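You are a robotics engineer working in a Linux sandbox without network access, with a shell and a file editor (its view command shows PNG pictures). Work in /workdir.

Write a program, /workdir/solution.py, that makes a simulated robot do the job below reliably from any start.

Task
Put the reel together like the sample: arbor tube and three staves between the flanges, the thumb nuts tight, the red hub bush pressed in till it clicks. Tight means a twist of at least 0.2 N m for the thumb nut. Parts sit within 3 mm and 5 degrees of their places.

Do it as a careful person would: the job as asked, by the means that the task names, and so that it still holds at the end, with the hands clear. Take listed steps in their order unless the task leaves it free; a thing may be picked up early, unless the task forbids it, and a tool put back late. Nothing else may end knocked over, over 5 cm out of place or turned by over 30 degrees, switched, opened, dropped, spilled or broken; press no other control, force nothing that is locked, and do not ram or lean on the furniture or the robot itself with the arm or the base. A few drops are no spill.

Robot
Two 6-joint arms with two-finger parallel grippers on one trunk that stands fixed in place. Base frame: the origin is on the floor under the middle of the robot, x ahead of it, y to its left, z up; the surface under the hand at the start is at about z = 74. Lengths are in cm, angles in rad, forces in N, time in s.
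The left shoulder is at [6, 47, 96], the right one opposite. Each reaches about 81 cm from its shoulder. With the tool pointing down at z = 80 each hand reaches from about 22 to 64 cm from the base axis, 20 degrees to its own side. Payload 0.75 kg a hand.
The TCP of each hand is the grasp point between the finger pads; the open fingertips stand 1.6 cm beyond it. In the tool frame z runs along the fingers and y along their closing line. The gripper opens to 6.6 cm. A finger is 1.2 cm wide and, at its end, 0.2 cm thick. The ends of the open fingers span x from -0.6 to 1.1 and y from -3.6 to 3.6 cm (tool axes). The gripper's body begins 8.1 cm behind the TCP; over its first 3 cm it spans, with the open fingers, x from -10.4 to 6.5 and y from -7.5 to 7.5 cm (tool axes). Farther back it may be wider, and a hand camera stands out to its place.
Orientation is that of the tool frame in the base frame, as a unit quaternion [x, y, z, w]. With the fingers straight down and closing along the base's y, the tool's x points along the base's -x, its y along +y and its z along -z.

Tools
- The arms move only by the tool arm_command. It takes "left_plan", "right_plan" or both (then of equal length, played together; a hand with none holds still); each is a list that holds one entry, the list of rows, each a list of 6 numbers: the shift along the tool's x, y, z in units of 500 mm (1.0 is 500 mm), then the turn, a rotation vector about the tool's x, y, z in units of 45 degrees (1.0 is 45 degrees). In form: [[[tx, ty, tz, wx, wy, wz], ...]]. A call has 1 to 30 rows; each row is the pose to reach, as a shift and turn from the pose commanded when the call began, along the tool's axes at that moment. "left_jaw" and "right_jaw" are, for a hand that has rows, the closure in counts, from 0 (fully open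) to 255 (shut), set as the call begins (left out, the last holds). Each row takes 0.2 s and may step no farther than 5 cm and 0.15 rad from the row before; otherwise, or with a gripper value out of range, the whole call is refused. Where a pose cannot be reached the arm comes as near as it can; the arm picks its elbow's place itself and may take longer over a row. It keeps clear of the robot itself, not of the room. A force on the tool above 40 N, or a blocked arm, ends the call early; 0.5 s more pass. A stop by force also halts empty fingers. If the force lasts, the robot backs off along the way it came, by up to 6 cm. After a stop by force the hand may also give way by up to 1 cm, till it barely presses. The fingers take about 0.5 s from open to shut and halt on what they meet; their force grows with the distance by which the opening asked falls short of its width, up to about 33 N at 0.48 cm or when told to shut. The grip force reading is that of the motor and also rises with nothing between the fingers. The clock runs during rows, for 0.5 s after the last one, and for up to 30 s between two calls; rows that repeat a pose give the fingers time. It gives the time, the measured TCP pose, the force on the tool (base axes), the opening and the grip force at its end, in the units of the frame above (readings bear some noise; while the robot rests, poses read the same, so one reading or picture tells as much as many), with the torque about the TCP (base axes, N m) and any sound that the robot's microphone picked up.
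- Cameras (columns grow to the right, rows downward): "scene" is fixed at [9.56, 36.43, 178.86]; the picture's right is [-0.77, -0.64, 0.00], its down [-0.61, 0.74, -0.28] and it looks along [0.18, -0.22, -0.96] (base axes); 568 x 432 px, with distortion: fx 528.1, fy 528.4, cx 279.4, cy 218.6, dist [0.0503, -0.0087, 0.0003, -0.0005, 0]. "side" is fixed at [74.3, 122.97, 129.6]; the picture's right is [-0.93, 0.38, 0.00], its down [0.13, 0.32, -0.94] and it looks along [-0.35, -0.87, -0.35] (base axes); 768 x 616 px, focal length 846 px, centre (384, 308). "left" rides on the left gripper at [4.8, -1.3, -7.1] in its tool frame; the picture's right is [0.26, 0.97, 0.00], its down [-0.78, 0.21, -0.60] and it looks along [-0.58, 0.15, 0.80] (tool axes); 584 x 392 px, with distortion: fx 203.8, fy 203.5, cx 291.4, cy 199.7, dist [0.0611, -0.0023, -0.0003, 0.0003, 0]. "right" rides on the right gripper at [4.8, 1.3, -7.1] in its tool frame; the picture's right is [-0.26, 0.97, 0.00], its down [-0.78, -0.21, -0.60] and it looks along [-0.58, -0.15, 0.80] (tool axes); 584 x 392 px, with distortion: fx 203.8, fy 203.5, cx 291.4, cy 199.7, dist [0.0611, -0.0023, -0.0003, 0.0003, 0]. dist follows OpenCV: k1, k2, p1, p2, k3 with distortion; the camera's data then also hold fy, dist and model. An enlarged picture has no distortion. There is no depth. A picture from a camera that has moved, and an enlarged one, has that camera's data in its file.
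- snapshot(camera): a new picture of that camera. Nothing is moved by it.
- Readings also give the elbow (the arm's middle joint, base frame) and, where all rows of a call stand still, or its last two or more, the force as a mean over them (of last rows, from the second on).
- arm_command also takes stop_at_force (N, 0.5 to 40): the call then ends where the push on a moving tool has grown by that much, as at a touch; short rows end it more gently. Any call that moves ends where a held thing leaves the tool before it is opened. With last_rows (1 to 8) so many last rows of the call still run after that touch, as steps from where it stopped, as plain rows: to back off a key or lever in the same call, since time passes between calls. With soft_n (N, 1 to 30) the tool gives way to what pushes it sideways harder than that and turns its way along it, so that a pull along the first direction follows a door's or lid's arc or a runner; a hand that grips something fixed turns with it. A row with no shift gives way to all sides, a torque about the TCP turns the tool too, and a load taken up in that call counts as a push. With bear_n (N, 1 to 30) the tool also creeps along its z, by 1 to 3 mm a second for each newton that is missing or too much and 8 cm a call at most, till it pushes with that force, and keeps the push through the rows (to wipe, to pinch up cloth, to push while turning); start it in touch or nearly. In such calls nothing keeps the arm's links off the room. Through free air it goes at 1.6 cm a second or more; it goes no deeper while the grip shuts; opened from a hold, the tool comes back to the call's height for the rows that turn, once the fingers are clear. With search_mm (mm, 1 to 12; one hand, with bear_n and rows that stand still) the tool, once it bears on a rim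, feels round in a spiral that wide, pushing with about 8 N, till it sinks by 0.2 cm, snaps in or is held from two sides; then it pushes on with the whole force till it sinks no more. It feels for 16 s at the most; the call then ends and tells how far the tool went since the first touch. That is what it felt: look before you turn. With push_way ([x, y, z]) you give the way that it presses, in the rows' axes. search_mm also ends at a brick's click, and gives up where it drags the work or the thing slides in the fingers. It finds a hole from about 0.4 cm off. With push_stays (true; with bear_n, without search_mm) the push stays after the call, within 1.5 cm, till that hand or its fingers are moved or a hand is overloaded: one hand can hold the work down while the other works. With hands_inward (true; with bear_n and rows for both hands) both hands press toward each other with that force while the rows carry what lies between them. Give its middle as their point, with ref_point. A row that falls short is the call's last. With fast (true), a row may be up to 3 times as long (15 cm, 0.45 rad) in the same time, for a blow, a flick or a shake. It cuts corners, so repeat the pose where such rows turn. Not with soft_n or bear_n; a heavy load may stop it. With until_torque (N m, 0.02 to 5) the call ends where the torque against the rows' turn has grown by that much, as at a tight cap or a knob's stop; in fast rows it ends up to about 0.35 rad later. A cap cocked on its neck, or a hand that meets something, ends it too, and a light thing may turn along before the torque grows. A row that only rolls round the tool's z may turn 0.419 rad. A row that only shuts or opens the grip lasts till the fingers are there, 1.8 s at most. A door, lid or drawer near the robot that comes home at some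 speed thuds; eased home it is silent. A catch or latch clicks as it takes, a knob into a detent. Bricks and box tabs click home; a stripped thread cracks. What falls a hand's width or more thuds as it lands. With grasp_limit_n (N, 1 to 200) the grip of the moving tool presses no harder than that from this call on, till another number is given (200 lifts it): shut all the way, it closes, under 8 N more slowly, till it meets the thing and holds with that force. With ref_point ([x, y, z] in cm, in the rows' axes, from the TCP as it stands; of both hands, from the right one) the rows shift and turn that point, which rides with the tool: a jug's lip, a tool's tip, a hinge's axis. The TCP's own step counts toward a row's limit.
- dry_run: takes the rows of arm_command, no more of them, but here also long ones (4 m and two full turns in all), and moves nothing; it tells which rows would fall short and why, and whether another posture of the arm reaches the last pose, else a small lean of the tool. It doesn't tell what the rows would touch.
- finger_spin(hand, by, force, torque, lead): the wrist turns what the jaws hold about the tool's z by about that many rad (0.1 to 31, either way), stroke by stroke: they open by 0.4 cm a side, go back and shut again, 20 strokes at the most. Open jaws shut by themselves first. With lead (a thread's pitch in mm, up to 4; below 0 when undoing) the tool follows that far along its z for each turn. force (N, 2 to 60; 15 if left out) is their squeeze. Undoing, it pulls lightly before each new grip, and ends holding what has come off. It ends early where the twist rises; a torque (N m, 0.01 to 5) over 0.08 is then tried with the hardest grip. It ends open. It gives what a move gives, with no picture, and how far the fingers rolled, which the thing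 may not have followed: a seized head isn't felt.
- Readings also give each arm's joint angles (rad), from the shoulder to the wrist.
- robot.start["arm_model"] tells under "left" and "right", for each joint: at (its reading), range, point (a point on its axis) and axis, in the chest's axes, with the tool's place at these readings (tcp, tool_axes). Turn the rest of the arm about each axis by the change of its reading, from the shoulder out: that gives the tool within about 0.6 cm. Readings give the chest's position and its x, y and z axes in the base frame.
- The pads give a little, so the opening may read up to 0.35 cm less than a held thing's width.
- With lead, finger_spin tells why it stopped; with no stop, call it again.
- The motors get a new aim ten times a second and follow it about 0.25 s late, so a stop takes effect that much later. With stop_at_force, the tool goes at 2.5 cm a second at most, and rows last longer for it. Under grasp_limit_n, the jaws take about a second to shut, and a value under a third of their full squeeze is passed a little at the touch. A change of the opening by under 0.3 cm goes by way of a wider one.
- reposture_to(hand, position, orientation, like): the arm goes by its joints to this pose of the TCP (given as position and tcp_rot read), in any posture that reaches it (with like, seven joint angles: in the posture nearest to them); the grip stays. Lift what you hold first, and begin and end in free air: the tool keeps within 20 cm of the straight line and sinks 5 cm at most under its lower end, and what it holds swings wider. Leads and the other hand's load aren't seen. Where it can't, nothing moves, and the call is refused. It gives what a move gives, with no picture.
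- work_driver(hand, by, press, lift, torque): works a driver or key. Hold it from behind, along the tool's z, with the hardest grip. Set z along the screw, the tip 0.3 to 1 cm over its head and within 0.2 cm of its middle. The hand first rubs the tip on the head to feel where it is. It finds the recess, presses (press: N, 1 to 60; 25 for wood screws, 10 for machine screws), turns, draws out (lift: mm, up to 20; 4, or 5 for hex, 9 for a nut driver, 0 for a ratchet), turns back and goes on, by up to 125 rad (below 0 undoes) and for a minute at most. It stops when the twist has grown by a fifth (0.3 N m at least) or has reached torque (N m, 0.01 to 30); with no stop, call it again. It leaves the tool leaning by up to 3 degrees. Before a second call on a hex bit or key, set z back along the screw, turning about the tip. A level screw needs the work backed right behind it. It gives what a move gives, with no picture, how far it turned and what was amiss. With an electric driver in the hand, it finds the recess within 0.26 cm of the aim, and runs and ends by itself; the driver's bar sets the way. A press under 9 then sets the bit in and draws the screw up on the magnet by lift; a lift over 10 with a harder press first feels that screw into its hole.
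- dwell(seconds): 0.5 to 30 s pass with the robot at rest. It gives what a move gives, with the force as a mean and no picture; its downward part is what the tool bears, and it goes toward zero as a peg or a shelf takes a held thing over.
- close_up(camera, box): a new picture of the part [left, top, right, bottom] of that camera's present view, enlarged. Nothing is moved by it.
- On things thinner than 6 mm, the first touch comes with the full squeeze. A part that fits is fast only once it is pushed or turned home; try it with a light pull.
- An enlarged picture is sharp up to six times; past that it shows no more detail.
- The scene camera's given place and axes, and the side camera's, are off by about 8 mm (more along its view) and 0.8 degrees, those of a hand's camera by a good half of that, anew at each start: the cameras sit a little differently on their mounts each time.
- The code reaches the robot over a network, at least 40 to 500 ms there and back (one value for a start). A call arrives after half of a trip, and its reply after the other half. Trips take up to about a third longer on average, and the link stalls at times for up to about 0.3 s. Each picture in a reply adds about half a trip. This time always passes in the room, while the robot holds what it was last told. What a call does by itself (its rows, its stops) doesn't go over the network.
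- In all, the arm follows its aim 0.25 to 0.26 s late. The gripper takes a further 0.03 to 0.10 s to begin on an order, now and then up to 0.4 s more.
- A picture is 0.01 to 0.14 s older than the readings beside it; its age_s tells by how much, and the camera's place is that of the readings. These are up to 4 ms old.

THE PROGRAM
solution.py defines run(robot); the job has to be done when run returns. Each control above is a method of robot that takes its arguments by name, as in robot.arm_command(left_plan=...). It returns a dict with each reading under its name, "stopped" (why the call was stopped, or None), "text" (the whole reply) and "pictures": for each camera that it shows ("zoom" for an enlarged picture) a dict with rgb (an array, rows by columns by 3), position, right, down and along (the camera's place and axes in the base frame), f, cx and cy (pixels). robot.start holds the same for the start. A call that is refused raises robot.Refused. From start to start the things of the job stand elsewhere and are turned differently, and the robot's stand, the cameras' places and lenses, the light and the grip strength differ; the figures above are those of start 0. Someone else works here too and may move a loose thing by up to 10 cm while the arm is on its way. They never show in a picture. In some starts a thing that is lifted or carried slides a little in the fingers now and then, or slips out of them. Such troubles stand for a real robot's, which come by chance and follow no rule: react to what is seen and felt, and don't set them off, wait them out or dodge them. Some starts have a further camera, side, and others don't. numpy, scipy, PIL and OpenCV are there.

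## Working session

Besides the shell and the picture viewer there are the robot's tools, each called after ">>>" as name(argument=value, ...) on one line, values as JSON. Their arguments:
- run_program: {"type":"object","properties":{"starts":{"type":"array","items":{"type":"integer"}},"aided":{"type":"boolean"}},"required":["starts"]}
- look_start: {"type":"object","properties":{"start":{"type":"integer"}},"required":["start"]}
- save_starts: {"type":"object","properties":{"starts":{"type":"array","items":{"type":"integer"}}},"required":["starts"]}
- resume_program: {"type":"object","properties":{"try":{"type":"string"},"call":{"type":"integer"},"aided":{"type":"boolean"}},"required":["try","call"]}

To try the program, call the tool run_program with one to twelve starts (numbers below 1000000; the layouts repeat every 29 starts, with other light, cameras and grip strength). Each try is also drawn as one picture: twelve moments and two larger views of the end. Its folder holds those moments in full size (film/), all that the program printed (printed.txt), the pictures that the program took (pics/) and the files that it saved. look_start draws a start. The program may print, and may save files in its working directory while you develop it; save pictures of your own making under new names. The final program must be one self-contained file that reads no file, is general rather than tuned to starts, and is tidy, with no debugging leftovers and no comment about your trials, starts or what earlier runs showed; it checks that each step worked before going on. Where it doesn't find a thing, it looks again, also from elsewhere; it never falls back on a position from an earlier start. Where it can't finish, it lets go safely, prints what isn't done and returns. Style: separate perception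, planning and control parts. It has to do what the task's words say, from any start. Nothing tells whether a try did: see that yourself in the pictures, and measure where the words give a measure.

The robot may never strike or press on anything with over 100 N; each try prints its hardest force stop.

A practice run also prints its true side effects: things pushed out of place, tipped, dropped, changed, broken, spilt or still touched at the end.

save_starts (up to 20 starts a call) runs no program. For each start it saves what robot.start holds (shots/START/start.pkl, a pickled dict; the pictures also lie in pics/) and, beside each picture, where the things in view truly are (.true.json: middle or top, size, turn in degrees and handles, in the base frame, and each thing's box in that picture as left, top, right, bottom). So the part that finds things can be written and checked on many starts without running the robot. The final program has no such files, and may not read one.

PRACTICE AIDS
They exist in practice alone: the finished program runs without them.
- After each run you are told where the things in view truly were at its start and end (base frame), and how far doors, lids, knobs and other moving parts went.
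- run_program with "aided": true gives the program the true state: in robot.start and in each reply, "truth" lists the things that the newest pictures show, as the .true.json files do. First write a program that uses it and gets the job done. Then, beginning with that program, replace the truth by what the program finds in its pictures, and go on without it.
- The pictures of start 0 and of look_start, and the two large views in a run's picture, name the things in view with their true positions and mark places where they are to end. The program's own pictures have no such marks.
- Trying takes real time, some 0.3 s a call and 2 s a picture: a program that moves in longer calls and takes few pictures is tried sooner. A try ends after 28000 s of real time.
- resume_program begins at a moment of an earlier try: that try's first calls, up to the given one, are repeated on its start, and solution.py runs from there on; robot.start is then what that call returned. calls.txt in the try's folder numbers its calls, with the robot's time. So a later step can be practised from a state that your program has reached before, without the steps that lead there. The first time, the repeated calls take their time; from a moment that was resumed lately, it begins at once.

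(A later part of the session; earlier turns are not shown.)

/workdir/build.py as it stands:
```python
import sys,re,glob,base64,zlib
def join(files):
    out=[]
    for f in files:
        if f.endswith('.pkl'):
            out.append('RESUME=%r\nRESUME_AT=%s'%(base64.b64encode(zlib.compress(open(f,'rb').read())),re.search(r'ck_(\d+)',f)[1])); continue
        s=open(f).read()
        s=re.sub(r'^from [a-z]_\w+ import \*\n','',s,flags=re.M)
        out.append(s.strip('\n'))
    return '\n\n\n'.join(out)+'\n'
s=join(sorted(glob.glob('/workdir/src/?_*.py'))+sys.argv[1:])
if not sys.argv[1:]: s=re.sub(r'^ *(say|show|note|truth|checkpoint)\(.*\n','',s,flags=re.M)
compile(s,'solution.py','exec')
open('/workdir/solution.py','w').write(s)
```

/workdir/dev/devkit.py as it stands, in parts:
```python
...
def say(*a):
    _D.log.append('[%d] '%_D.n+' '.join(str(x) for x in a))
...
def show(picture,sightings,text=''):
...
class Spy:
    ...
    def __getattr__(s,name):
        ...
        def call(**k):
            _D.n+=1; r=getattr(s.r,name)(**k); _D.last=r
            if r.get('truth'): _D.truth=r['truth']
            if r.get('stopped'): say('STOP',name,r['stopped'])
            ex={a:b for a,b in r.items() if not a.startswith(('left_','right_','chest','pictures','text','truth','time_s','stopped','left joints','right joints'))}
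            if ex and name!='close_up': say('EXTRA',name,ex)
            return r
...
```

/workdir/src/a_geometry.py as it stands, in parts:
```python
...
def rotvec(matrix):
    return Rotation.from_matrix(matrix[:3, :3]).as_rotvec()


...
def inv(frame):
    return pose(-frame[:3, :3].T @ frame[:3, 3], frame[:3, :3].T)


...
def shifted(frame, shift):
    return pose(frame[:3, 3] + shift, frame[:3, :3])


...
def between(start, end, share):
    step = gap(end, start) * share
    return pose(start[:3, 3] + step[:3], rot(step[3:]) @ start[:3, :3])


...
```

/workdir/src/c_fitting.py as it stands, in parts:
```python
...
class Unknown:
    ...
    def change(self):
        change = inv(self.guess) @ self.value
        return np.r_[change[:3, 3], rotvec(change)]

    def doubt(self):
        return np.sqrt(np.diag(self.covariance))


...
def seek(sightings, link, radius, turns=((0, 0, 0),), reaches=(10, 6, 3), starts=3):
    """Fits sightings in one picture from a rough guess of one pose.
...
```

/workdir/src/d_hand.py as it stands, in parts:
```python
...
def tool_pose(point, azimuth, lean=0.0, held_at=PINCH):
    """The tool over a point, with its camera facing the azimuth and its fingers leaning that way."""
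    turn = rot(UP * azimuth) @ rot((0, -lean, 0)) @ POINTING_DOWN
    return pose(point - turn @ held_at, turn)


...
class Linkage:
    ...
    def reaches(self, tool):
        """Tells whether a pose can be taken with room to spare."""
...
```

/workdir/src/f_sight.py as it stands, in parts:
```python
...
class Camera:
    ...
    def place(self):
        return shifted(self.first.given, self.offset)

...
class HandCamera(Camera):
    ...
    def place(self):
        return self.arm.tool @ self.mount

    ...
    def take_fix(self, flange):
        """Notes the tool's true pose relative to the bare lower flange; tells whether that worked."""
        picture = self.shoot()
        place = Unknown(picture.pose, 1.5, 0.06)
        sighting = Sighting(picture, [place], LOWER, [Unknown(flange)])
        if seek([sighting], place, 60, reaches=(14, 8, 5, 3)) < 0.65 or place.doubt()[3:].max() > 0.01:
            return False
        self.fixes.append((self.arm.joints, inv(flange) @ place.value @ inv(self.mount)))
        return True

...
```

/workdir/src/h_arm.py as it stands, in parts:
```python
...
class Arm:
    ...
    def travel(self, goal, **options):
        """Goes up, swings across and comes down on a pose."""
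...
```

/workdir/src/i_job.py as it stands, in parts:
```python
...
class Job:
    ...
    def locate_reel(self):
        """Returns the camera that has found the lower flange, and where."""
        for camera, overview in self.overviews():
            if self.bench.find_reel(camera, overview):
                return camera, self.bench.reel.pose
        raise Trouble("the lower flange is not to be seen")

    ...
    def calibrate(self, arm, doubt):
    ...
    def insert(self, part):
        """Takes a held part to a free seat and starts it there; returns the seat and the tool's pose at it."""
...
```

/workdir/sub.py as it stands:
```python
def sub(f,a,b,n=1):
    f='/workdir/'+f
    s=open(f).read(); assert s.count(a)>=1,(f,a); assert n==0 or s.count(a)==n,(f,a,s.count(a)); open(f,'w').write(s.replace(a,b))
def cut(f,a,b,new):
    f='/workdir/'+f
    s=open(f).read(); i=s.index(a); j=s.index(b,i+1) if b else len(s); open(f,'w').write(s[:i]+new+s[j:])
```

```bash
cd /workdir && cat > /tmp/e.py <<'E'
import sys; sys.path.insert(0,'/workdir')
from sub import *
sub('dev/devkit.py',"'stopped','left joints'","'stopped','stops so','left joints'")
sub('src/f_sight.py','''        if seek([sighting], place, 60, reaches=(14, 8, 5, 3)) < 0.65 or place''','''        score = seek([sighting], place, 60, reaches=(14, 8, 5, 3))
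        show(picture, [sighting], f"fix {score:.2f} {place.doubt()[3:].max():.4f} {place.change().round(2)}")
        if score < 0.65 or place''')
E
python /tmp/e.py; cat > dev/m2.py <<'E'
def main(robot,job):
    import re
    job=Job(robot); job.locate_reel()
    try: job.calibrate(job.right,2.0)
    except Trouble as t: say(t)
    arm=job.right; rng=np.random.default_rng(0); out=[]
    arm.travel(tool_pose(np.array([40,-25,90.]),0.5))
    for k in range(150):
        y=rng.uniform(-25,0); z=rng.choice([75.5,79,83,87]); az=rng.uniform(-1.5,3.0); lean=rng.choice([0,0,0.3,0.6])
        a=tool_pose(np.array([34,y,z]),az,lean); b=shifted(a,[-22,0,0])
        if not arm.linkage.reaches(a): continue
        rows=[np.r_[s[:3,3]/50,rotvec(s)*4/math.pi].tolist() for s in [inv(arm.command)@between(a,b,i/22) for i in range(23)]]
        try: r=robot.r.dry_run(right_plan=[rows])
        except robot.Refused as e: say('ref',e); continue
        out.append((a,r['text']))
    say(out[0][1]); say(out[1][1]); pickle.dump(out,open('probe.pkl','wb'))
E
python build.py dev/devkit.py dev/m2.py
```

```text
(no output)
```

>>> run_program(starts=[14])

```text
start 14: the program ran to its end; ended at 116 s after 164 calls; force stops 0; side effects: none; picture: runs/029_start14/film.png
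truly, at the start (base frame, cm): lower reel flange middle [51.6, 16.9, 78.6], turned -86.0 degrees; arbor tube middle [38.6, -4.2, 77.6], turned -95.0 degrees; upper reel flange middle [47.5, 40.9, 75.3], turned -84.0 degrees; barrel stave middle [54.8, -3.8, 77.0], turned -63.0 degrees; barrel stave middle [49.8, -17.1, 77.0], turned -78.0 degrees; barrel stave middle [59.5, -11.1, 77.0], turned -93.0 degrees; hub bush middle [35.1, 22.2, 75.2], turned -115.0 degrees; thumb nut middle [44.0, -0.2, 75.2], turned -57.0 degrees; thumb nut middle [31.5, -11.1, 75.2], turned -72.0 degrees; thumb nut middle [50.7, -31.2, 75.2], turned 16.0 degrees
truly, at the end (base frame, cm): lower reel flange middle [51.6, 16.9, 78.6], turned -86.0 degrees; arbor tube middle [38.6, -4.2, 77.6], turned -95.0 degrees; upper reel flange middle [47.5, 40.9, 75.3], turned -84.0 degrees; barrel stave middle [54.8, -3.8, 77.0], turned -63.0 degrees; barrel stave middle [49.8, -17.1, 77.0], turned -78.0 degrees; barrel stave middle [59.5, -11.1, 77.0], turned -93.0 degrees; hub bush middle [35.1, 22.2, 75.2], turned -115.0 degrees; thumb nut middle [44.0, -0.2, 75.2], turned -57.0 degrees; thumb nut middle [31.5, -11.1, 75.2], turned -72.0 degrees; thumb nut middle [50.7, -31.2, 75.2], turned 16.0 degrees
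```

```bash
cd /workdir && cut -c1-700 runs/029*/log.txt; ./V 1 2 3 4 5 6 7
```

```text
[1] sync right True [-0.01 -0.    0.    0.    0.   -0.  ]
[3] sync left True [-0.04  0.03 -0.    0.    0.    0.  ]
[6] find lower flange [52. 15. 75.] 0.96 0.0
[12] v1 fix 0.88 0.0087 [-0.58  0.14 -0.71 -0.03  0.01 -0.08]
[14] v2 fix 0.87 0.0106 [-0.08 -0.58 -0.16 -0.    0.01  0.  ]
[16] v3 fix 0.84 0.0123 [ 0.16 -0.37  0.42 -0.    0.    0.  ]
[18] v4 fix 0.85 0.0069 [-0.31 -0.48  0.18  0.01 -0.   -0.  ]
[20] v5 fix 0.83 0.0092 [-0.23 -0.12  0.05 -0.    0.   -0.01]
[22] v6 fix 0.78 0.0146 [ 0.08  0.24 -0.68  0.01 -0.01 -0.01]
[23] sync right True [-0.01 -0.09 -0.06 -0.   -0.    0.  ]
[25] v7 fix 0.84 0.0136 [ 0.31 -0.39 -0.19 -0.   -0.    0.  ]
[25] right 3 off [ 20.  14. -19. -81. -13.  -4.] base [-0.2  -0.19  0.3 ] rms [3.8 0.9 2.  0.2 1.9 1.1] mount [ 0.355 -0.157 -0.85  -0.001 -0.     0.006] [52.1  16.5  74.45]
[25] the right camera does not make out the lower flange
[26] right hand would fall short: row 14, 15, 16, 17, 18, 19, 20, 21, 22, 23 (row 14: the arm would meet the robot's body; short by 0.7 cm and 0.0 rad; no clear posture reaches the last pose from here)
[26] right hand would fall short: row 16, 17, 18, 19, 20, 21, 22, 23 (row 16: the arm would meet the robot's body; short by 1.2 cm and 0.0 rad; no clear posture reaches the last pose from here)
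```

View /workdir/view/a.png

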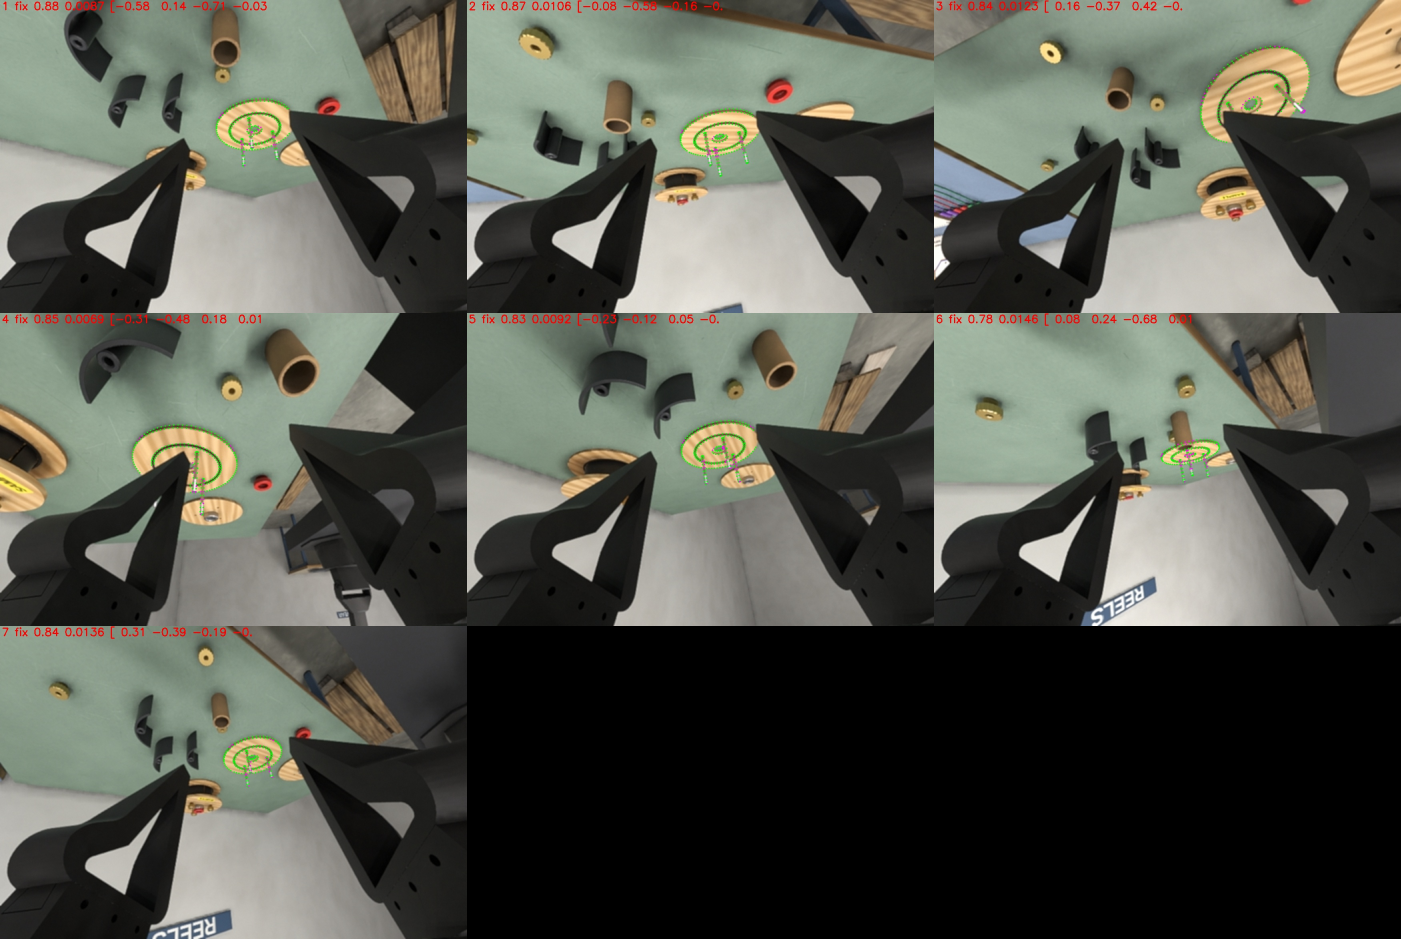

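```bash
cd /workdir; ls; wc -l src/*; cat build.py; cat dev/devkit.py; cat dev/m3.py
```

```text
L
S
V
build.py
dev
mont.py
pics
runs
shots
solution.py
src
src_bak1
start0
sub.py
truth.txt
truthlist.py
view
  100 src/a_geometry.py
  221 src/b_shapes.py
  307 src/c_fitting.py
  160 src/d_hand.py
  207 src/e_finding.py
  231 src/f_sight.py
  186 src/g_planning.py
  190 src/h_arm.py
  411 src/i_job.py
 2013 total
import sys,re,glob,base64,zlib
def join(files):
    out=[]
    for f in files:
        if f.endswith('.pkl'):
            out.append('RESUME=%r\nRESUME_AT=%s'%(base64.b64encode(zlib.compress(open(f,'rb').read())),re.search(r'ck_(\d+)',f)[1])); continue
        s=open(f).read()
        s=re.sub(r'^from [a-z]_\w+ import \*\n','',s,flags=re.M)
        out.append(s.strip('\n'))
    return '\n\n\n'.join(out)+'\n'
s=join(sorted(glob.glob('/workdir/src/?_*.py'))+sys.argv[1:])
if not sys.argv[1:]: s=re.sub(r'^ *(say|show|note|truth|checkpoint)\(.*\n','',s,flags=re.M)
compile(s,'solution.py','exec')
open('/workdir/solution.py','w').write(s)
import pickle, base64, zlib, traceback
np.set_printoptions(precision=3,suppress=True,linewidth=200)
class _D: n=0; k=0; log=[]; notes=[]; last=None; truth=None
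def say(*a):
    _D.log.append('[%d] '%_D.n+' '.join(str(x) for x in a))
def note(kind,**k): _D.notes.append((kind,_D.n,k))
def show(picture,sightings,text=''):
    sc=2
    im=cv2.resize(picture.rgb[...,::-1],None,fx=sc,fy=sc,interpolation=cv2.INTER_CUBIC)
    for s in sightings:
        if s.picture is picture and len(s.edges):
            px,_=s.outline(s.in_camera())
            ok=np.abs(s.miss)<1.3*s.tolerance() if len(s.miss)==len(px) else None
            for i,p in enumerate(px):
                if abs(p).max()<3000: cv2.circle(im,tuple((((p+0.5)*sc-0.5)*8).round().astype(int).tolist()),10,(255,255,0) if ok is None else (0,255,0) if ok[i] else (255,0,255),-1,cv2.LINE_AA,3)
    _D.k+=1; cv2.putText(im,'%d %s'%(_D.k,text[:40]),(4,24),0,0.9,(0,0,255),2)
    cv2.imwrite('v%03d.jpg'%_D.k,im); say('v%d'%_D.k,text)
    note('pic',k=_D.k,png=cv2.imencode('.png',picture.rgb)[1],pose=picture.pose,f=picture.f,centre=picture.centre,covered=np.packbits(picture.covered),text=text,
         things=[(getattr(s.shape,'name','fingers'),chained(s.place),np.linalg.multi_dot([np.eye(4),np.eye(4)]+[l.guess for l in s.place]),s.used) for s in sightings])
class Spy:
    def __init__(s,r): s.r=r; s.start=r.start; s.Refused=r.Refused
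    def __getstate__(s): return {}
    def __getattr__(s,name):
        if name.startswith('_') or name=='r': raise AttributeError(name)
        def call(**k):
            _D.n+=1; r=getattr(s.r,name)(**k); _D.last=r
            if r.get('truth'): _D.truth=r['truth']
            if r.get('stopped'): say('STOP',name,r['stopped'])
            ex={a:b for a,b in r.items() if not a.startswith(('left_','right_','chest','pictures','text','truth','time_s','stopped','stops so','left joints','right joints'))}
            if ex and name!='close_up': say('EXTRA',name,ex)
            return r
        return call
def truth(*names):
    if not _D.truth: return
    say('  TRUE',*['%s %s %s %s;'%(t['name'].split()[-1 if 'flange' not in t['name'] else 0],t['centre'],t['yaw'],t.get('tilt') or '') for t in _D.truth or [] if not names or any(n in t['name'] for n in names)])
_SH=dict(LOWER=LOWER,UPPER=UPPER,TUBE=TUBE,STAVE=STAVE,NUT=NUT,BUSH=BUSH)
def _names(): return {**_SH,**{k:v for k,v in globals().items() if isinstance(v,type) and v.__module__==Job.__module__}}
class _P(pickle.Pickler):
    def persistent_id(s,o):
        if isinstance(o,Spy): return 'robot'
        if isinstance(o,(Shape,type)):
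            for k,v in _names().items():
                if v is o: return k
def checkpoint(job,name):
    for c in [job.scene,*job.cameras.values()]: c.first.rgb=c.first.tones=c.first.covered=None
    a=job.right; job.robot.dwell(seconds=0.5)
    with open('ck_%d.pkl'%_D.n,'wb') as f: _P(f).dump(job)
    say('CHECKPOINT',name)
def restore(robot):
    import io
    class U(pickle.Unpickler):
        def persistent_load(s,k): return robot if k=='robot' else _names()[k]
    _D.n=RESUME_AT
    return U(io.BytesIO(zlib.decompress(base64.b64decode(RESUME)))).load()
def run(robot):
    robot=Spy(robot)
    try: main(robot, restore(robot) if 'RESUME' in globals() else None)
    except Exception: say(traceback.format_exc())
    open('log.txt','w').write('\n'.join(_D.log)+'\n'); pickle.dump(_D.notes,open('notes.pkl','wb'))
def print(*a): pass
def main(robot,job):
    job=job or Job(robot)
    try: job.work()
    except Exception: say(traceback.format_exc())
    job.finish()
```

```bash
cd /workdir; cat src/a_geometry.py src/b_shapes.py
```

```text
"""Assembles the cable reel: tube, staves, upper flange, thumb nuts and hub bush.

Lengths are in cm, angles in rad, forces in N.  A pose is a 4 x 4 matrix.
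"""
import contextlib
import itertools
import math
from collections import namedtuple

import cv2
import numpy as np
from scipy.optimize import least_squares
from scipy.spatial.transform import Rotation

# ======================================================================
# Geometry
# ======================================================================

UP = np.array([0.0, 0.0, 1.0])
THIRD = 2 * math.pi / 3


def rot(vector):
    return cv2.Rodrigues(np.asarray(vector, float))[0]


def rotvec(matrix):
    return Rotation.from_matrix(matrix[:3, :3]).as_rotvec()


def pose(position=(0, 0, 0), rotation=None):
    result = np.eye(4)
    result[:3, 3] = position
    if rotation is not None:
        result[:3, :3] = rotation
    return result


def upright(x, y, z, yaw=0.0):
    return pose((x, y, z), rot(UP * yaw))


def inv(frame):
    return pose(-frame[:3, :3].T @ frame[:3, 3], frame[:3, :3].T)


def apply(frame, points):
    return np.asarray(points, float) @ frame[:3, :3].T + frame[:3, 3]


def shifted(frame, shift):
    return pose(frame[:3, 3] + shift, frame[:3, :3])


def raised(frame, height):
    return shifted(frame, UP * height)


def gap(goal, now):
    """Shift and turn, in base axes, that lead from one pose to another."""
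    return np.r_[goal[:3, 3] - now[:3, 3], rotvec(goal[:3, :3] @ now[:3, :3].T)]


def between(start, end, share):
    step = gap(end, start) * share
    return pose(start[:3, 3] + step[:3], rot(step[3:]) @ start[:3, :3])


def squared_up(matrix):
    left, _, right = np.linalg.svd(matrix)
    return left @ right


def norm(vector):
    return float(np.linalg.norm(vector))


def unit(vectors):
    vectors = np.asarray(vectors, float)
    return vectors / np.maximum(np.linalg.norm(vectors, axis=-1, keepdims=True), 1e-12)


def wrap(angle, period=2 * math.pi):
    return (angle + period / 2) % period - period / 2


def heading(angle):
    return np.array([math.cos(angle), math.sin(angle), 0.0])


def bearing(vector):
    return math.atan2(vector[1], vector[0])


def yaw_of(frame):
    return bearing(frame[:3, 0])


def tilt_of(frame):
    return math.acos(np.clip(frame[2, 2], -1, 1))
from a_geometry import *
# ======================================================================
# Shapes of the parts
# ======================================================================


class Lathe:
    """A solid of revolution about a vertical axis, or a sector of one.

    The profile lists (radius, height, crease) counter-clockwise; crease is the weight of the
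    corner as an edge where both its faces are seen.
    """

    def __init__(self, material, profile, at=(0, 0), half_span=None, weight=1.0):
        self.material, self.half_span, self.weight = material, half_span, weight
        self.at = np.array([at[0], at[1], 0.0])
        profile = np.array(profile, float)
        self.corners, self.crease = profile[:, :2], profile[:, 2]
        self.sides = np.roll(self.corners, -1, 0) - self.corners
        self.normals = unit(self.sides[:, ::-1] * [1, -1])

    def edges(self, eye, spacing):
        """Rows of point, tangent, outward direction, weight, is-outline and corner number."""
        eye = eye - self.at
        rows = self._circles(eye, spacing) + self._uprights(eye, spacing)
        rows = np.concatenate(rows) if rows else np.zeros((0, 12))
        rows[:, :3] += self.at
        rows[:, 9] *= self.weight
        return rows

    def _circles(self, eye, spacing):
        rows = []
        half = self.half_span or math.pi
        for i, (radius, height) in enumerate(self.corners):
            if radius == 0:
                continue
            count = int(np.clip(2 * half * radius / spacing, 12, 260))
            angle = ((np.arange(count) + 0.5) / count * 2 - 1) * half
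            out = np.c_[np.cos(angle), np.sin(angle), np.zeros(count)]
            sight = np.c_[out @ eye - radius, np.full(count, eye[2] - height)]
            before, after = self.normals[i - 1], self.normals[i]
            seen_before, seen_after = sight @ before > 0, sight @ after > 0
            convex = before[0] * after[1] - before[1] * after[0] > 0
            outline = (seen_before != seen_after) & convex
            weight = np.where(outline, 1.0, self.crease[i] * (seen_before & seen_after))
            away = unit(before + after)
            rows.append(np.c_[out * radius + UP * height, np.cross(UP, out), out * away[0] + UP * away[1],
                              weight, outline, np.full(count, i)][weight > 0])
        return rows

    def _uprights(self, eye, spacing):
        rows = []
        distance = math.hypot(eye[0], eye[1])
        for i, ((radius, height), (step, rise)) in enumerate(zip(self.corners, self.sides)):
            if step != 0 or radius == 0:
                continue
            lines = []
            if rise > 0 and distance > radius:
                for sign in (-1, 1):
                    angle = wrap(bearing(eye) + sign * math.acos(radius / distance))
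                    if abs(angle) < (self.half_span or 4):
                        lines.append((heading(angle), heading(angle)))
            for sign in (-1, 1) if self.half_span else ():
                out = heading(sign * self.half_span)
                face, end = out * np.sign(rise), np.cross(UP, out) * sign
                sight = eye - out * radius
                if (sight @ face > 0) != (sight @ end > 0):
                    lines.append((out, unit(face + end)))
            steep = distance / max(norm(eye - UP * height), 1e-6)
            count = int(np.clip(abs(rise) * steep / spacing, 1, 40))
            for out, away in lines:
                points = out * radius + np.outer(height + rise * (np.arange(count) + 0.5) / count, UP)
                rows.append(np.c_[points, np.tile(np.r_[UP, away, 1, 1, 100 + i], (count, 1))])
        return rows

    def hides(self, eye, points):
        """Tells for each point whether this solid lies between it and the eye."""
        start, ray = points - self.at, eye - points
        flat = np.maximum((ray[:, :2] ** 2).sum(1), 1e-9)
        lean = (start[:, :2] * ray[:, :2]).sum(1)
        off = (start[:, :2] ** 2).sum(1)
        nearest = np.clip(-lean / flat, 0, 1)
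        close = off + 2 * lean * nearest + flat * nearest ** 2 < self.corners[:, 0].max() ** 2
        hidden = np.zeros(len(points), bool)
        if not close.any():
            return hidden
        start, ray = start[close], ray[close]
        flat, lean, off = flat[close, None], lean[close, None], off[close, None]
        (r0, z0), (dr, dz) = self.corners.T, self.sides.T
        base, slope = r0 * dz + dr * (start[:, 2:] - z0), dr * ray[:, 2:]
        a, b, c = flat * dz ** 2 - slope ** 2, lean * dz ** 2 - base * slope, off * dz ** 2 - base ** 2
        with np.errstate(invalid="ignore", divide="ignore"):
            root = np.sqrt(np.where(dz == 0, 0, b * b - a * c))
            for t in ((-b + root) / a, (-b - root) / a):
                x, y, z = (start[:, k:k + 1] + t * ray[:, k:k + 1] for k in range(3))
                share = np.where(dz == 0, (np.hypot(x, y) - r0) / dr, (z - z0) / dz)
                hit = (t > 0) & (t < 1) & (share >= 0) & (share <= 1)
                if self.half_span:
                    hit &= np.abs(np.arctan2(y, x)) < self.half_span
                hidden[close] |= hit.any(1)
        return hidden

    def distance(self, points):
        """How far points lie outside the ring, or sector of a ring, that bounds this solid."""
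        points = points - self.at
        radius, past = np.hypot(points[:, 0], points[:, 1]), 0.0
        if self.half_span:
            past = np.maximum(np.abs(np.arctan2(points[:, 1], points[:, 0])) - self.half_span, 0)
        section = np.c_[radius * np.cos(past), points[:, 2]]
        outside = section - np.clip(section, self.corners.min(0), self.corners.max(0))
        return np.sqrt((outside ** 2).sum(1) + (radius * np.sin(past)) ** 2)


class Shape:
    """A rigid part.

    Its period is the turn about z that leaves it the same (0 for any turn).  Its tilts are the
    degrees about y at which it can rest on a level face, from upright to the least handy.
    """

    def __init__(self, name, solids, radius, weight, period=0.0, tilts=(0,), reversible=False):
        self.name, self.solids, self.radius, self.weight = name, solids, radius, weight
        self.period, self.tilts, self.reversible = period, tilts, reversible
        self.height = max(solid.corners[:, 1].max() for solid in solids)
        self.middle = UP * solids[0].corners[:, 1].max() / 2
        self.material = solids[0].material
        self.hull = np.array([solid.at + heading(angle) * r + UP * z for solid in solids for r, z in solid.corners
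                              for angle in np.linspace(-1, 1, 17) * (solid.half_span or math.pi)])

    def edges(self, eye, spacing):
        rows = [solid.edges(eye, spacing) for solid in self.solids]
        return np.concatenate([np.c_[part, np.full(len(part), MATERIALS.index(solid.material)), np.full(len(part), i)]
                               for i, (solid, part) in enumerate(zip(self.solids, rows))])

    def hides(self, eye, points):
        return np.any([solid.hides(eye, points) for solid in self.solids], axis=0)

    def distance(self, points):
        return np.min([solid.distance(points) for solid in self.solids], axis=0)

    def resting(self, spot, yaw=0.0, tilt=0, spin=0):
        """Its pose when it rests with its middle over a spot."""
        turn = rot(UP * yaw) @ rot((0, math.radians(tilt), 0)) @ rot(UP * math.radians(spin))
        middle = turn @ self.middle
        return pose(np.subtract(spot, (middle[0], middle[1], (self.hull @ turn[2]).min())), turn)

    def like_poses(self, place):
        """The poses in which it looks the same."""
        ways = [place] + [place @ pose(2 * self.middle, rot((math.pi, 0, 0)))] * self.reversible
        return [way @ upright(0, 0, 0, yaw) for way in ways for yaw in np.arange(0, 6.28, self.period or math.pi / 12)]


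class Hole(Lathe):
    """The rim of a hole in a plate: it gives edges but hides nothing."""

    def __init__(self, radius, height, at):
        super().__init__("wood", [(radius, height, 1), (radius, height - 0.01, 0), (0, height - 0.01, 0)], at)
        self.normals = np.array([[-1.0, 0], [0, -1], [0, 1]])

    def edges(self, eye, spacing):
        rows = super().edges(eye, spacing / 2)
        return rows[rows[:, 11] == 0]

    def hides(self, eye, points):
        return np.zeros(len(points), bool)


def sleeve(inner, outer, low, high, chamfer, crease=0.5):
    c = chamfer
    return [(inner + c, low, crease), (outer - c, low, 0), (outer, low + c, crease), (outer, high - c, crease),
            (outer - c, high, 0), (inner + c, high, 0), (inner, high - c, crease), (inner, low + c, 0)]


MATERIALS = ("wood", "black", "steel", "card", "brass", "red")
BLACK = MATERIALS.index("black")
TABLE = 74.0
PLATE = 0.9
ROD_CIRCLE = 5.0
ROD_TOP = 9.2
RECESS_FLOOR = 0.5
RODS = [heading(k * THIRD) * ROD_CIRCLE for k in range(3)]
ON_PLATE = PLATE + 0.015

LOWER = Shape("lower flange", [
    Lathe("wood", [(1.2, 0, 0), (9.9, 0, 0), (10, 0.08, 0), (10, 0.8, 0.5), (9.9, PLATE, 0), (1.95, PLATE, 0.5),
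                   (1.95, RECESS_FLOOR, 0), (1.3, RECESS_FLOOR, 0), (1.2, 0.4, 0.5)]),
    Lathe("black", [(6.33, ON_PLATE, 0), (6.73, ON_PLATE, 0), (6.73, 1.18, 0), (6.33, 1.18, 0)]),
    *[Lathe("steel", [(0, ON_PLATE, 0), (0.28, ON_PLATE, 0), (0.28, 9.1, 0), (0.19, ROD_TOP, 0.5), (0, ROD_TOP, 0)], rod)
      for rod in RODS]], radius=10.0, weight=2.5, period=THIRD)
UPPER = Shape("upper flange", [
    Lathe("wood", [(1.9, 0, 0), (10, 0, 0), (10, PLATE, 0.7), (1.9, PLATE, 0)]),
    Lathe("steel", [(1.55, ON_PLATE, 0), (2.25, ON_PLATE, 0), (2.25, 2.4, 0.5), (2.15, 2.5, 0), (1.65, 2.5, 0),
                    (1.55, 2.4, 0.5)]),
    *[Hole(0.37, PLATE, rod) for rod in RODS]], radius=10.0, weight=2.0, period=THIRD)
TUBE = Shape("arbor tube", [Lathe("card", sleeve(1.45, 1.8, 0, 7.3, 0.1))],
             radius=1.8, weight=0.2, tilts=(0, 90), reversible=True)
STAVE = Shape("stave", [
    Lathe("black", [(5.8, 0.01, 0), (6.2, 0.01, 0), (6.2, 5.99, 0.7), (5.8, 5.99, 0.7)], (-ROD_CIRCLE, 0),
          math.radians(58.5)),
    Lathe("black", sleeve(0.36, 0.85, 0, 6, 0.15))],
    radius=5.7, weight=0.4, period=2 * math.pi, tilts=(0, 90, -90), reversible=True)
NUT = Shape("thumb nut", [
    Lathe("brass", [(0.43, 0, 0), (0.7, 0, 0), (0.8, 0.1, 0), (0.8, 1.2, 0), (1.17, 1.2, 0), (1.275, 1.28, 0),
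                    (1.275, 2.4, 0.5), (1.18, 2.5, 0), (0.43, 2.5, 0.5), (0.33, 2.4, 0), (0.33, 0.1, 0)])],
    radius=1.3, weight=0.5, tilts=(0, 90, 68, 180))
BUSH = Shape("hub bush", [
    Lathe("red", [(1.2, 0, 0), (1.4, 0, 0), (1.5, 0.1, 0), (1.5, 1.4, 0), (2.15, 1.4, 0), (2.15, 2.3, 0.5),
                  (2.05, 2.4, 0), (1.3, 2.4, 0), (1.2, 2.3, 0.5)])], radius=2.15, weight=0.2, tilts=(0, 65, 90, 180))

# Where the parts go on the lower flange, in the order of assembly.
STACK_TOP = 2 * PLATE + STAVE.height
SEATS = {TUBE: [upright(0, 0, RECESS_FLOOR)],
         STAVE: [upright(rod[0], rod[1], PLATE, bearing(rod)) for rod in RODS],
         UPPER: [upright(0, 0, STACK_TOP - PLATE)],
         NUT: [upright(rod[0], rod[1], STACK_TOP) for rod in RODS],
         BUSH: [upright(0, 0, 8.0)]}
# Height of a part over its seat where it first meets the reel.
ENTRY = {TUBE: PLATE - RECESS_FLOOR, STAVE: ROD_TOP - PLATE, UPPER: ROD_TOP - STACK_TOP + PLATE,
         NUT: ROD_TOP - STACK_TOP, BUSH: 1.4}
# How high over its seat a part may stand till it is fastened.
STANDS_PROUD = {NUT: 1.0, BUSH: 1.0}
```

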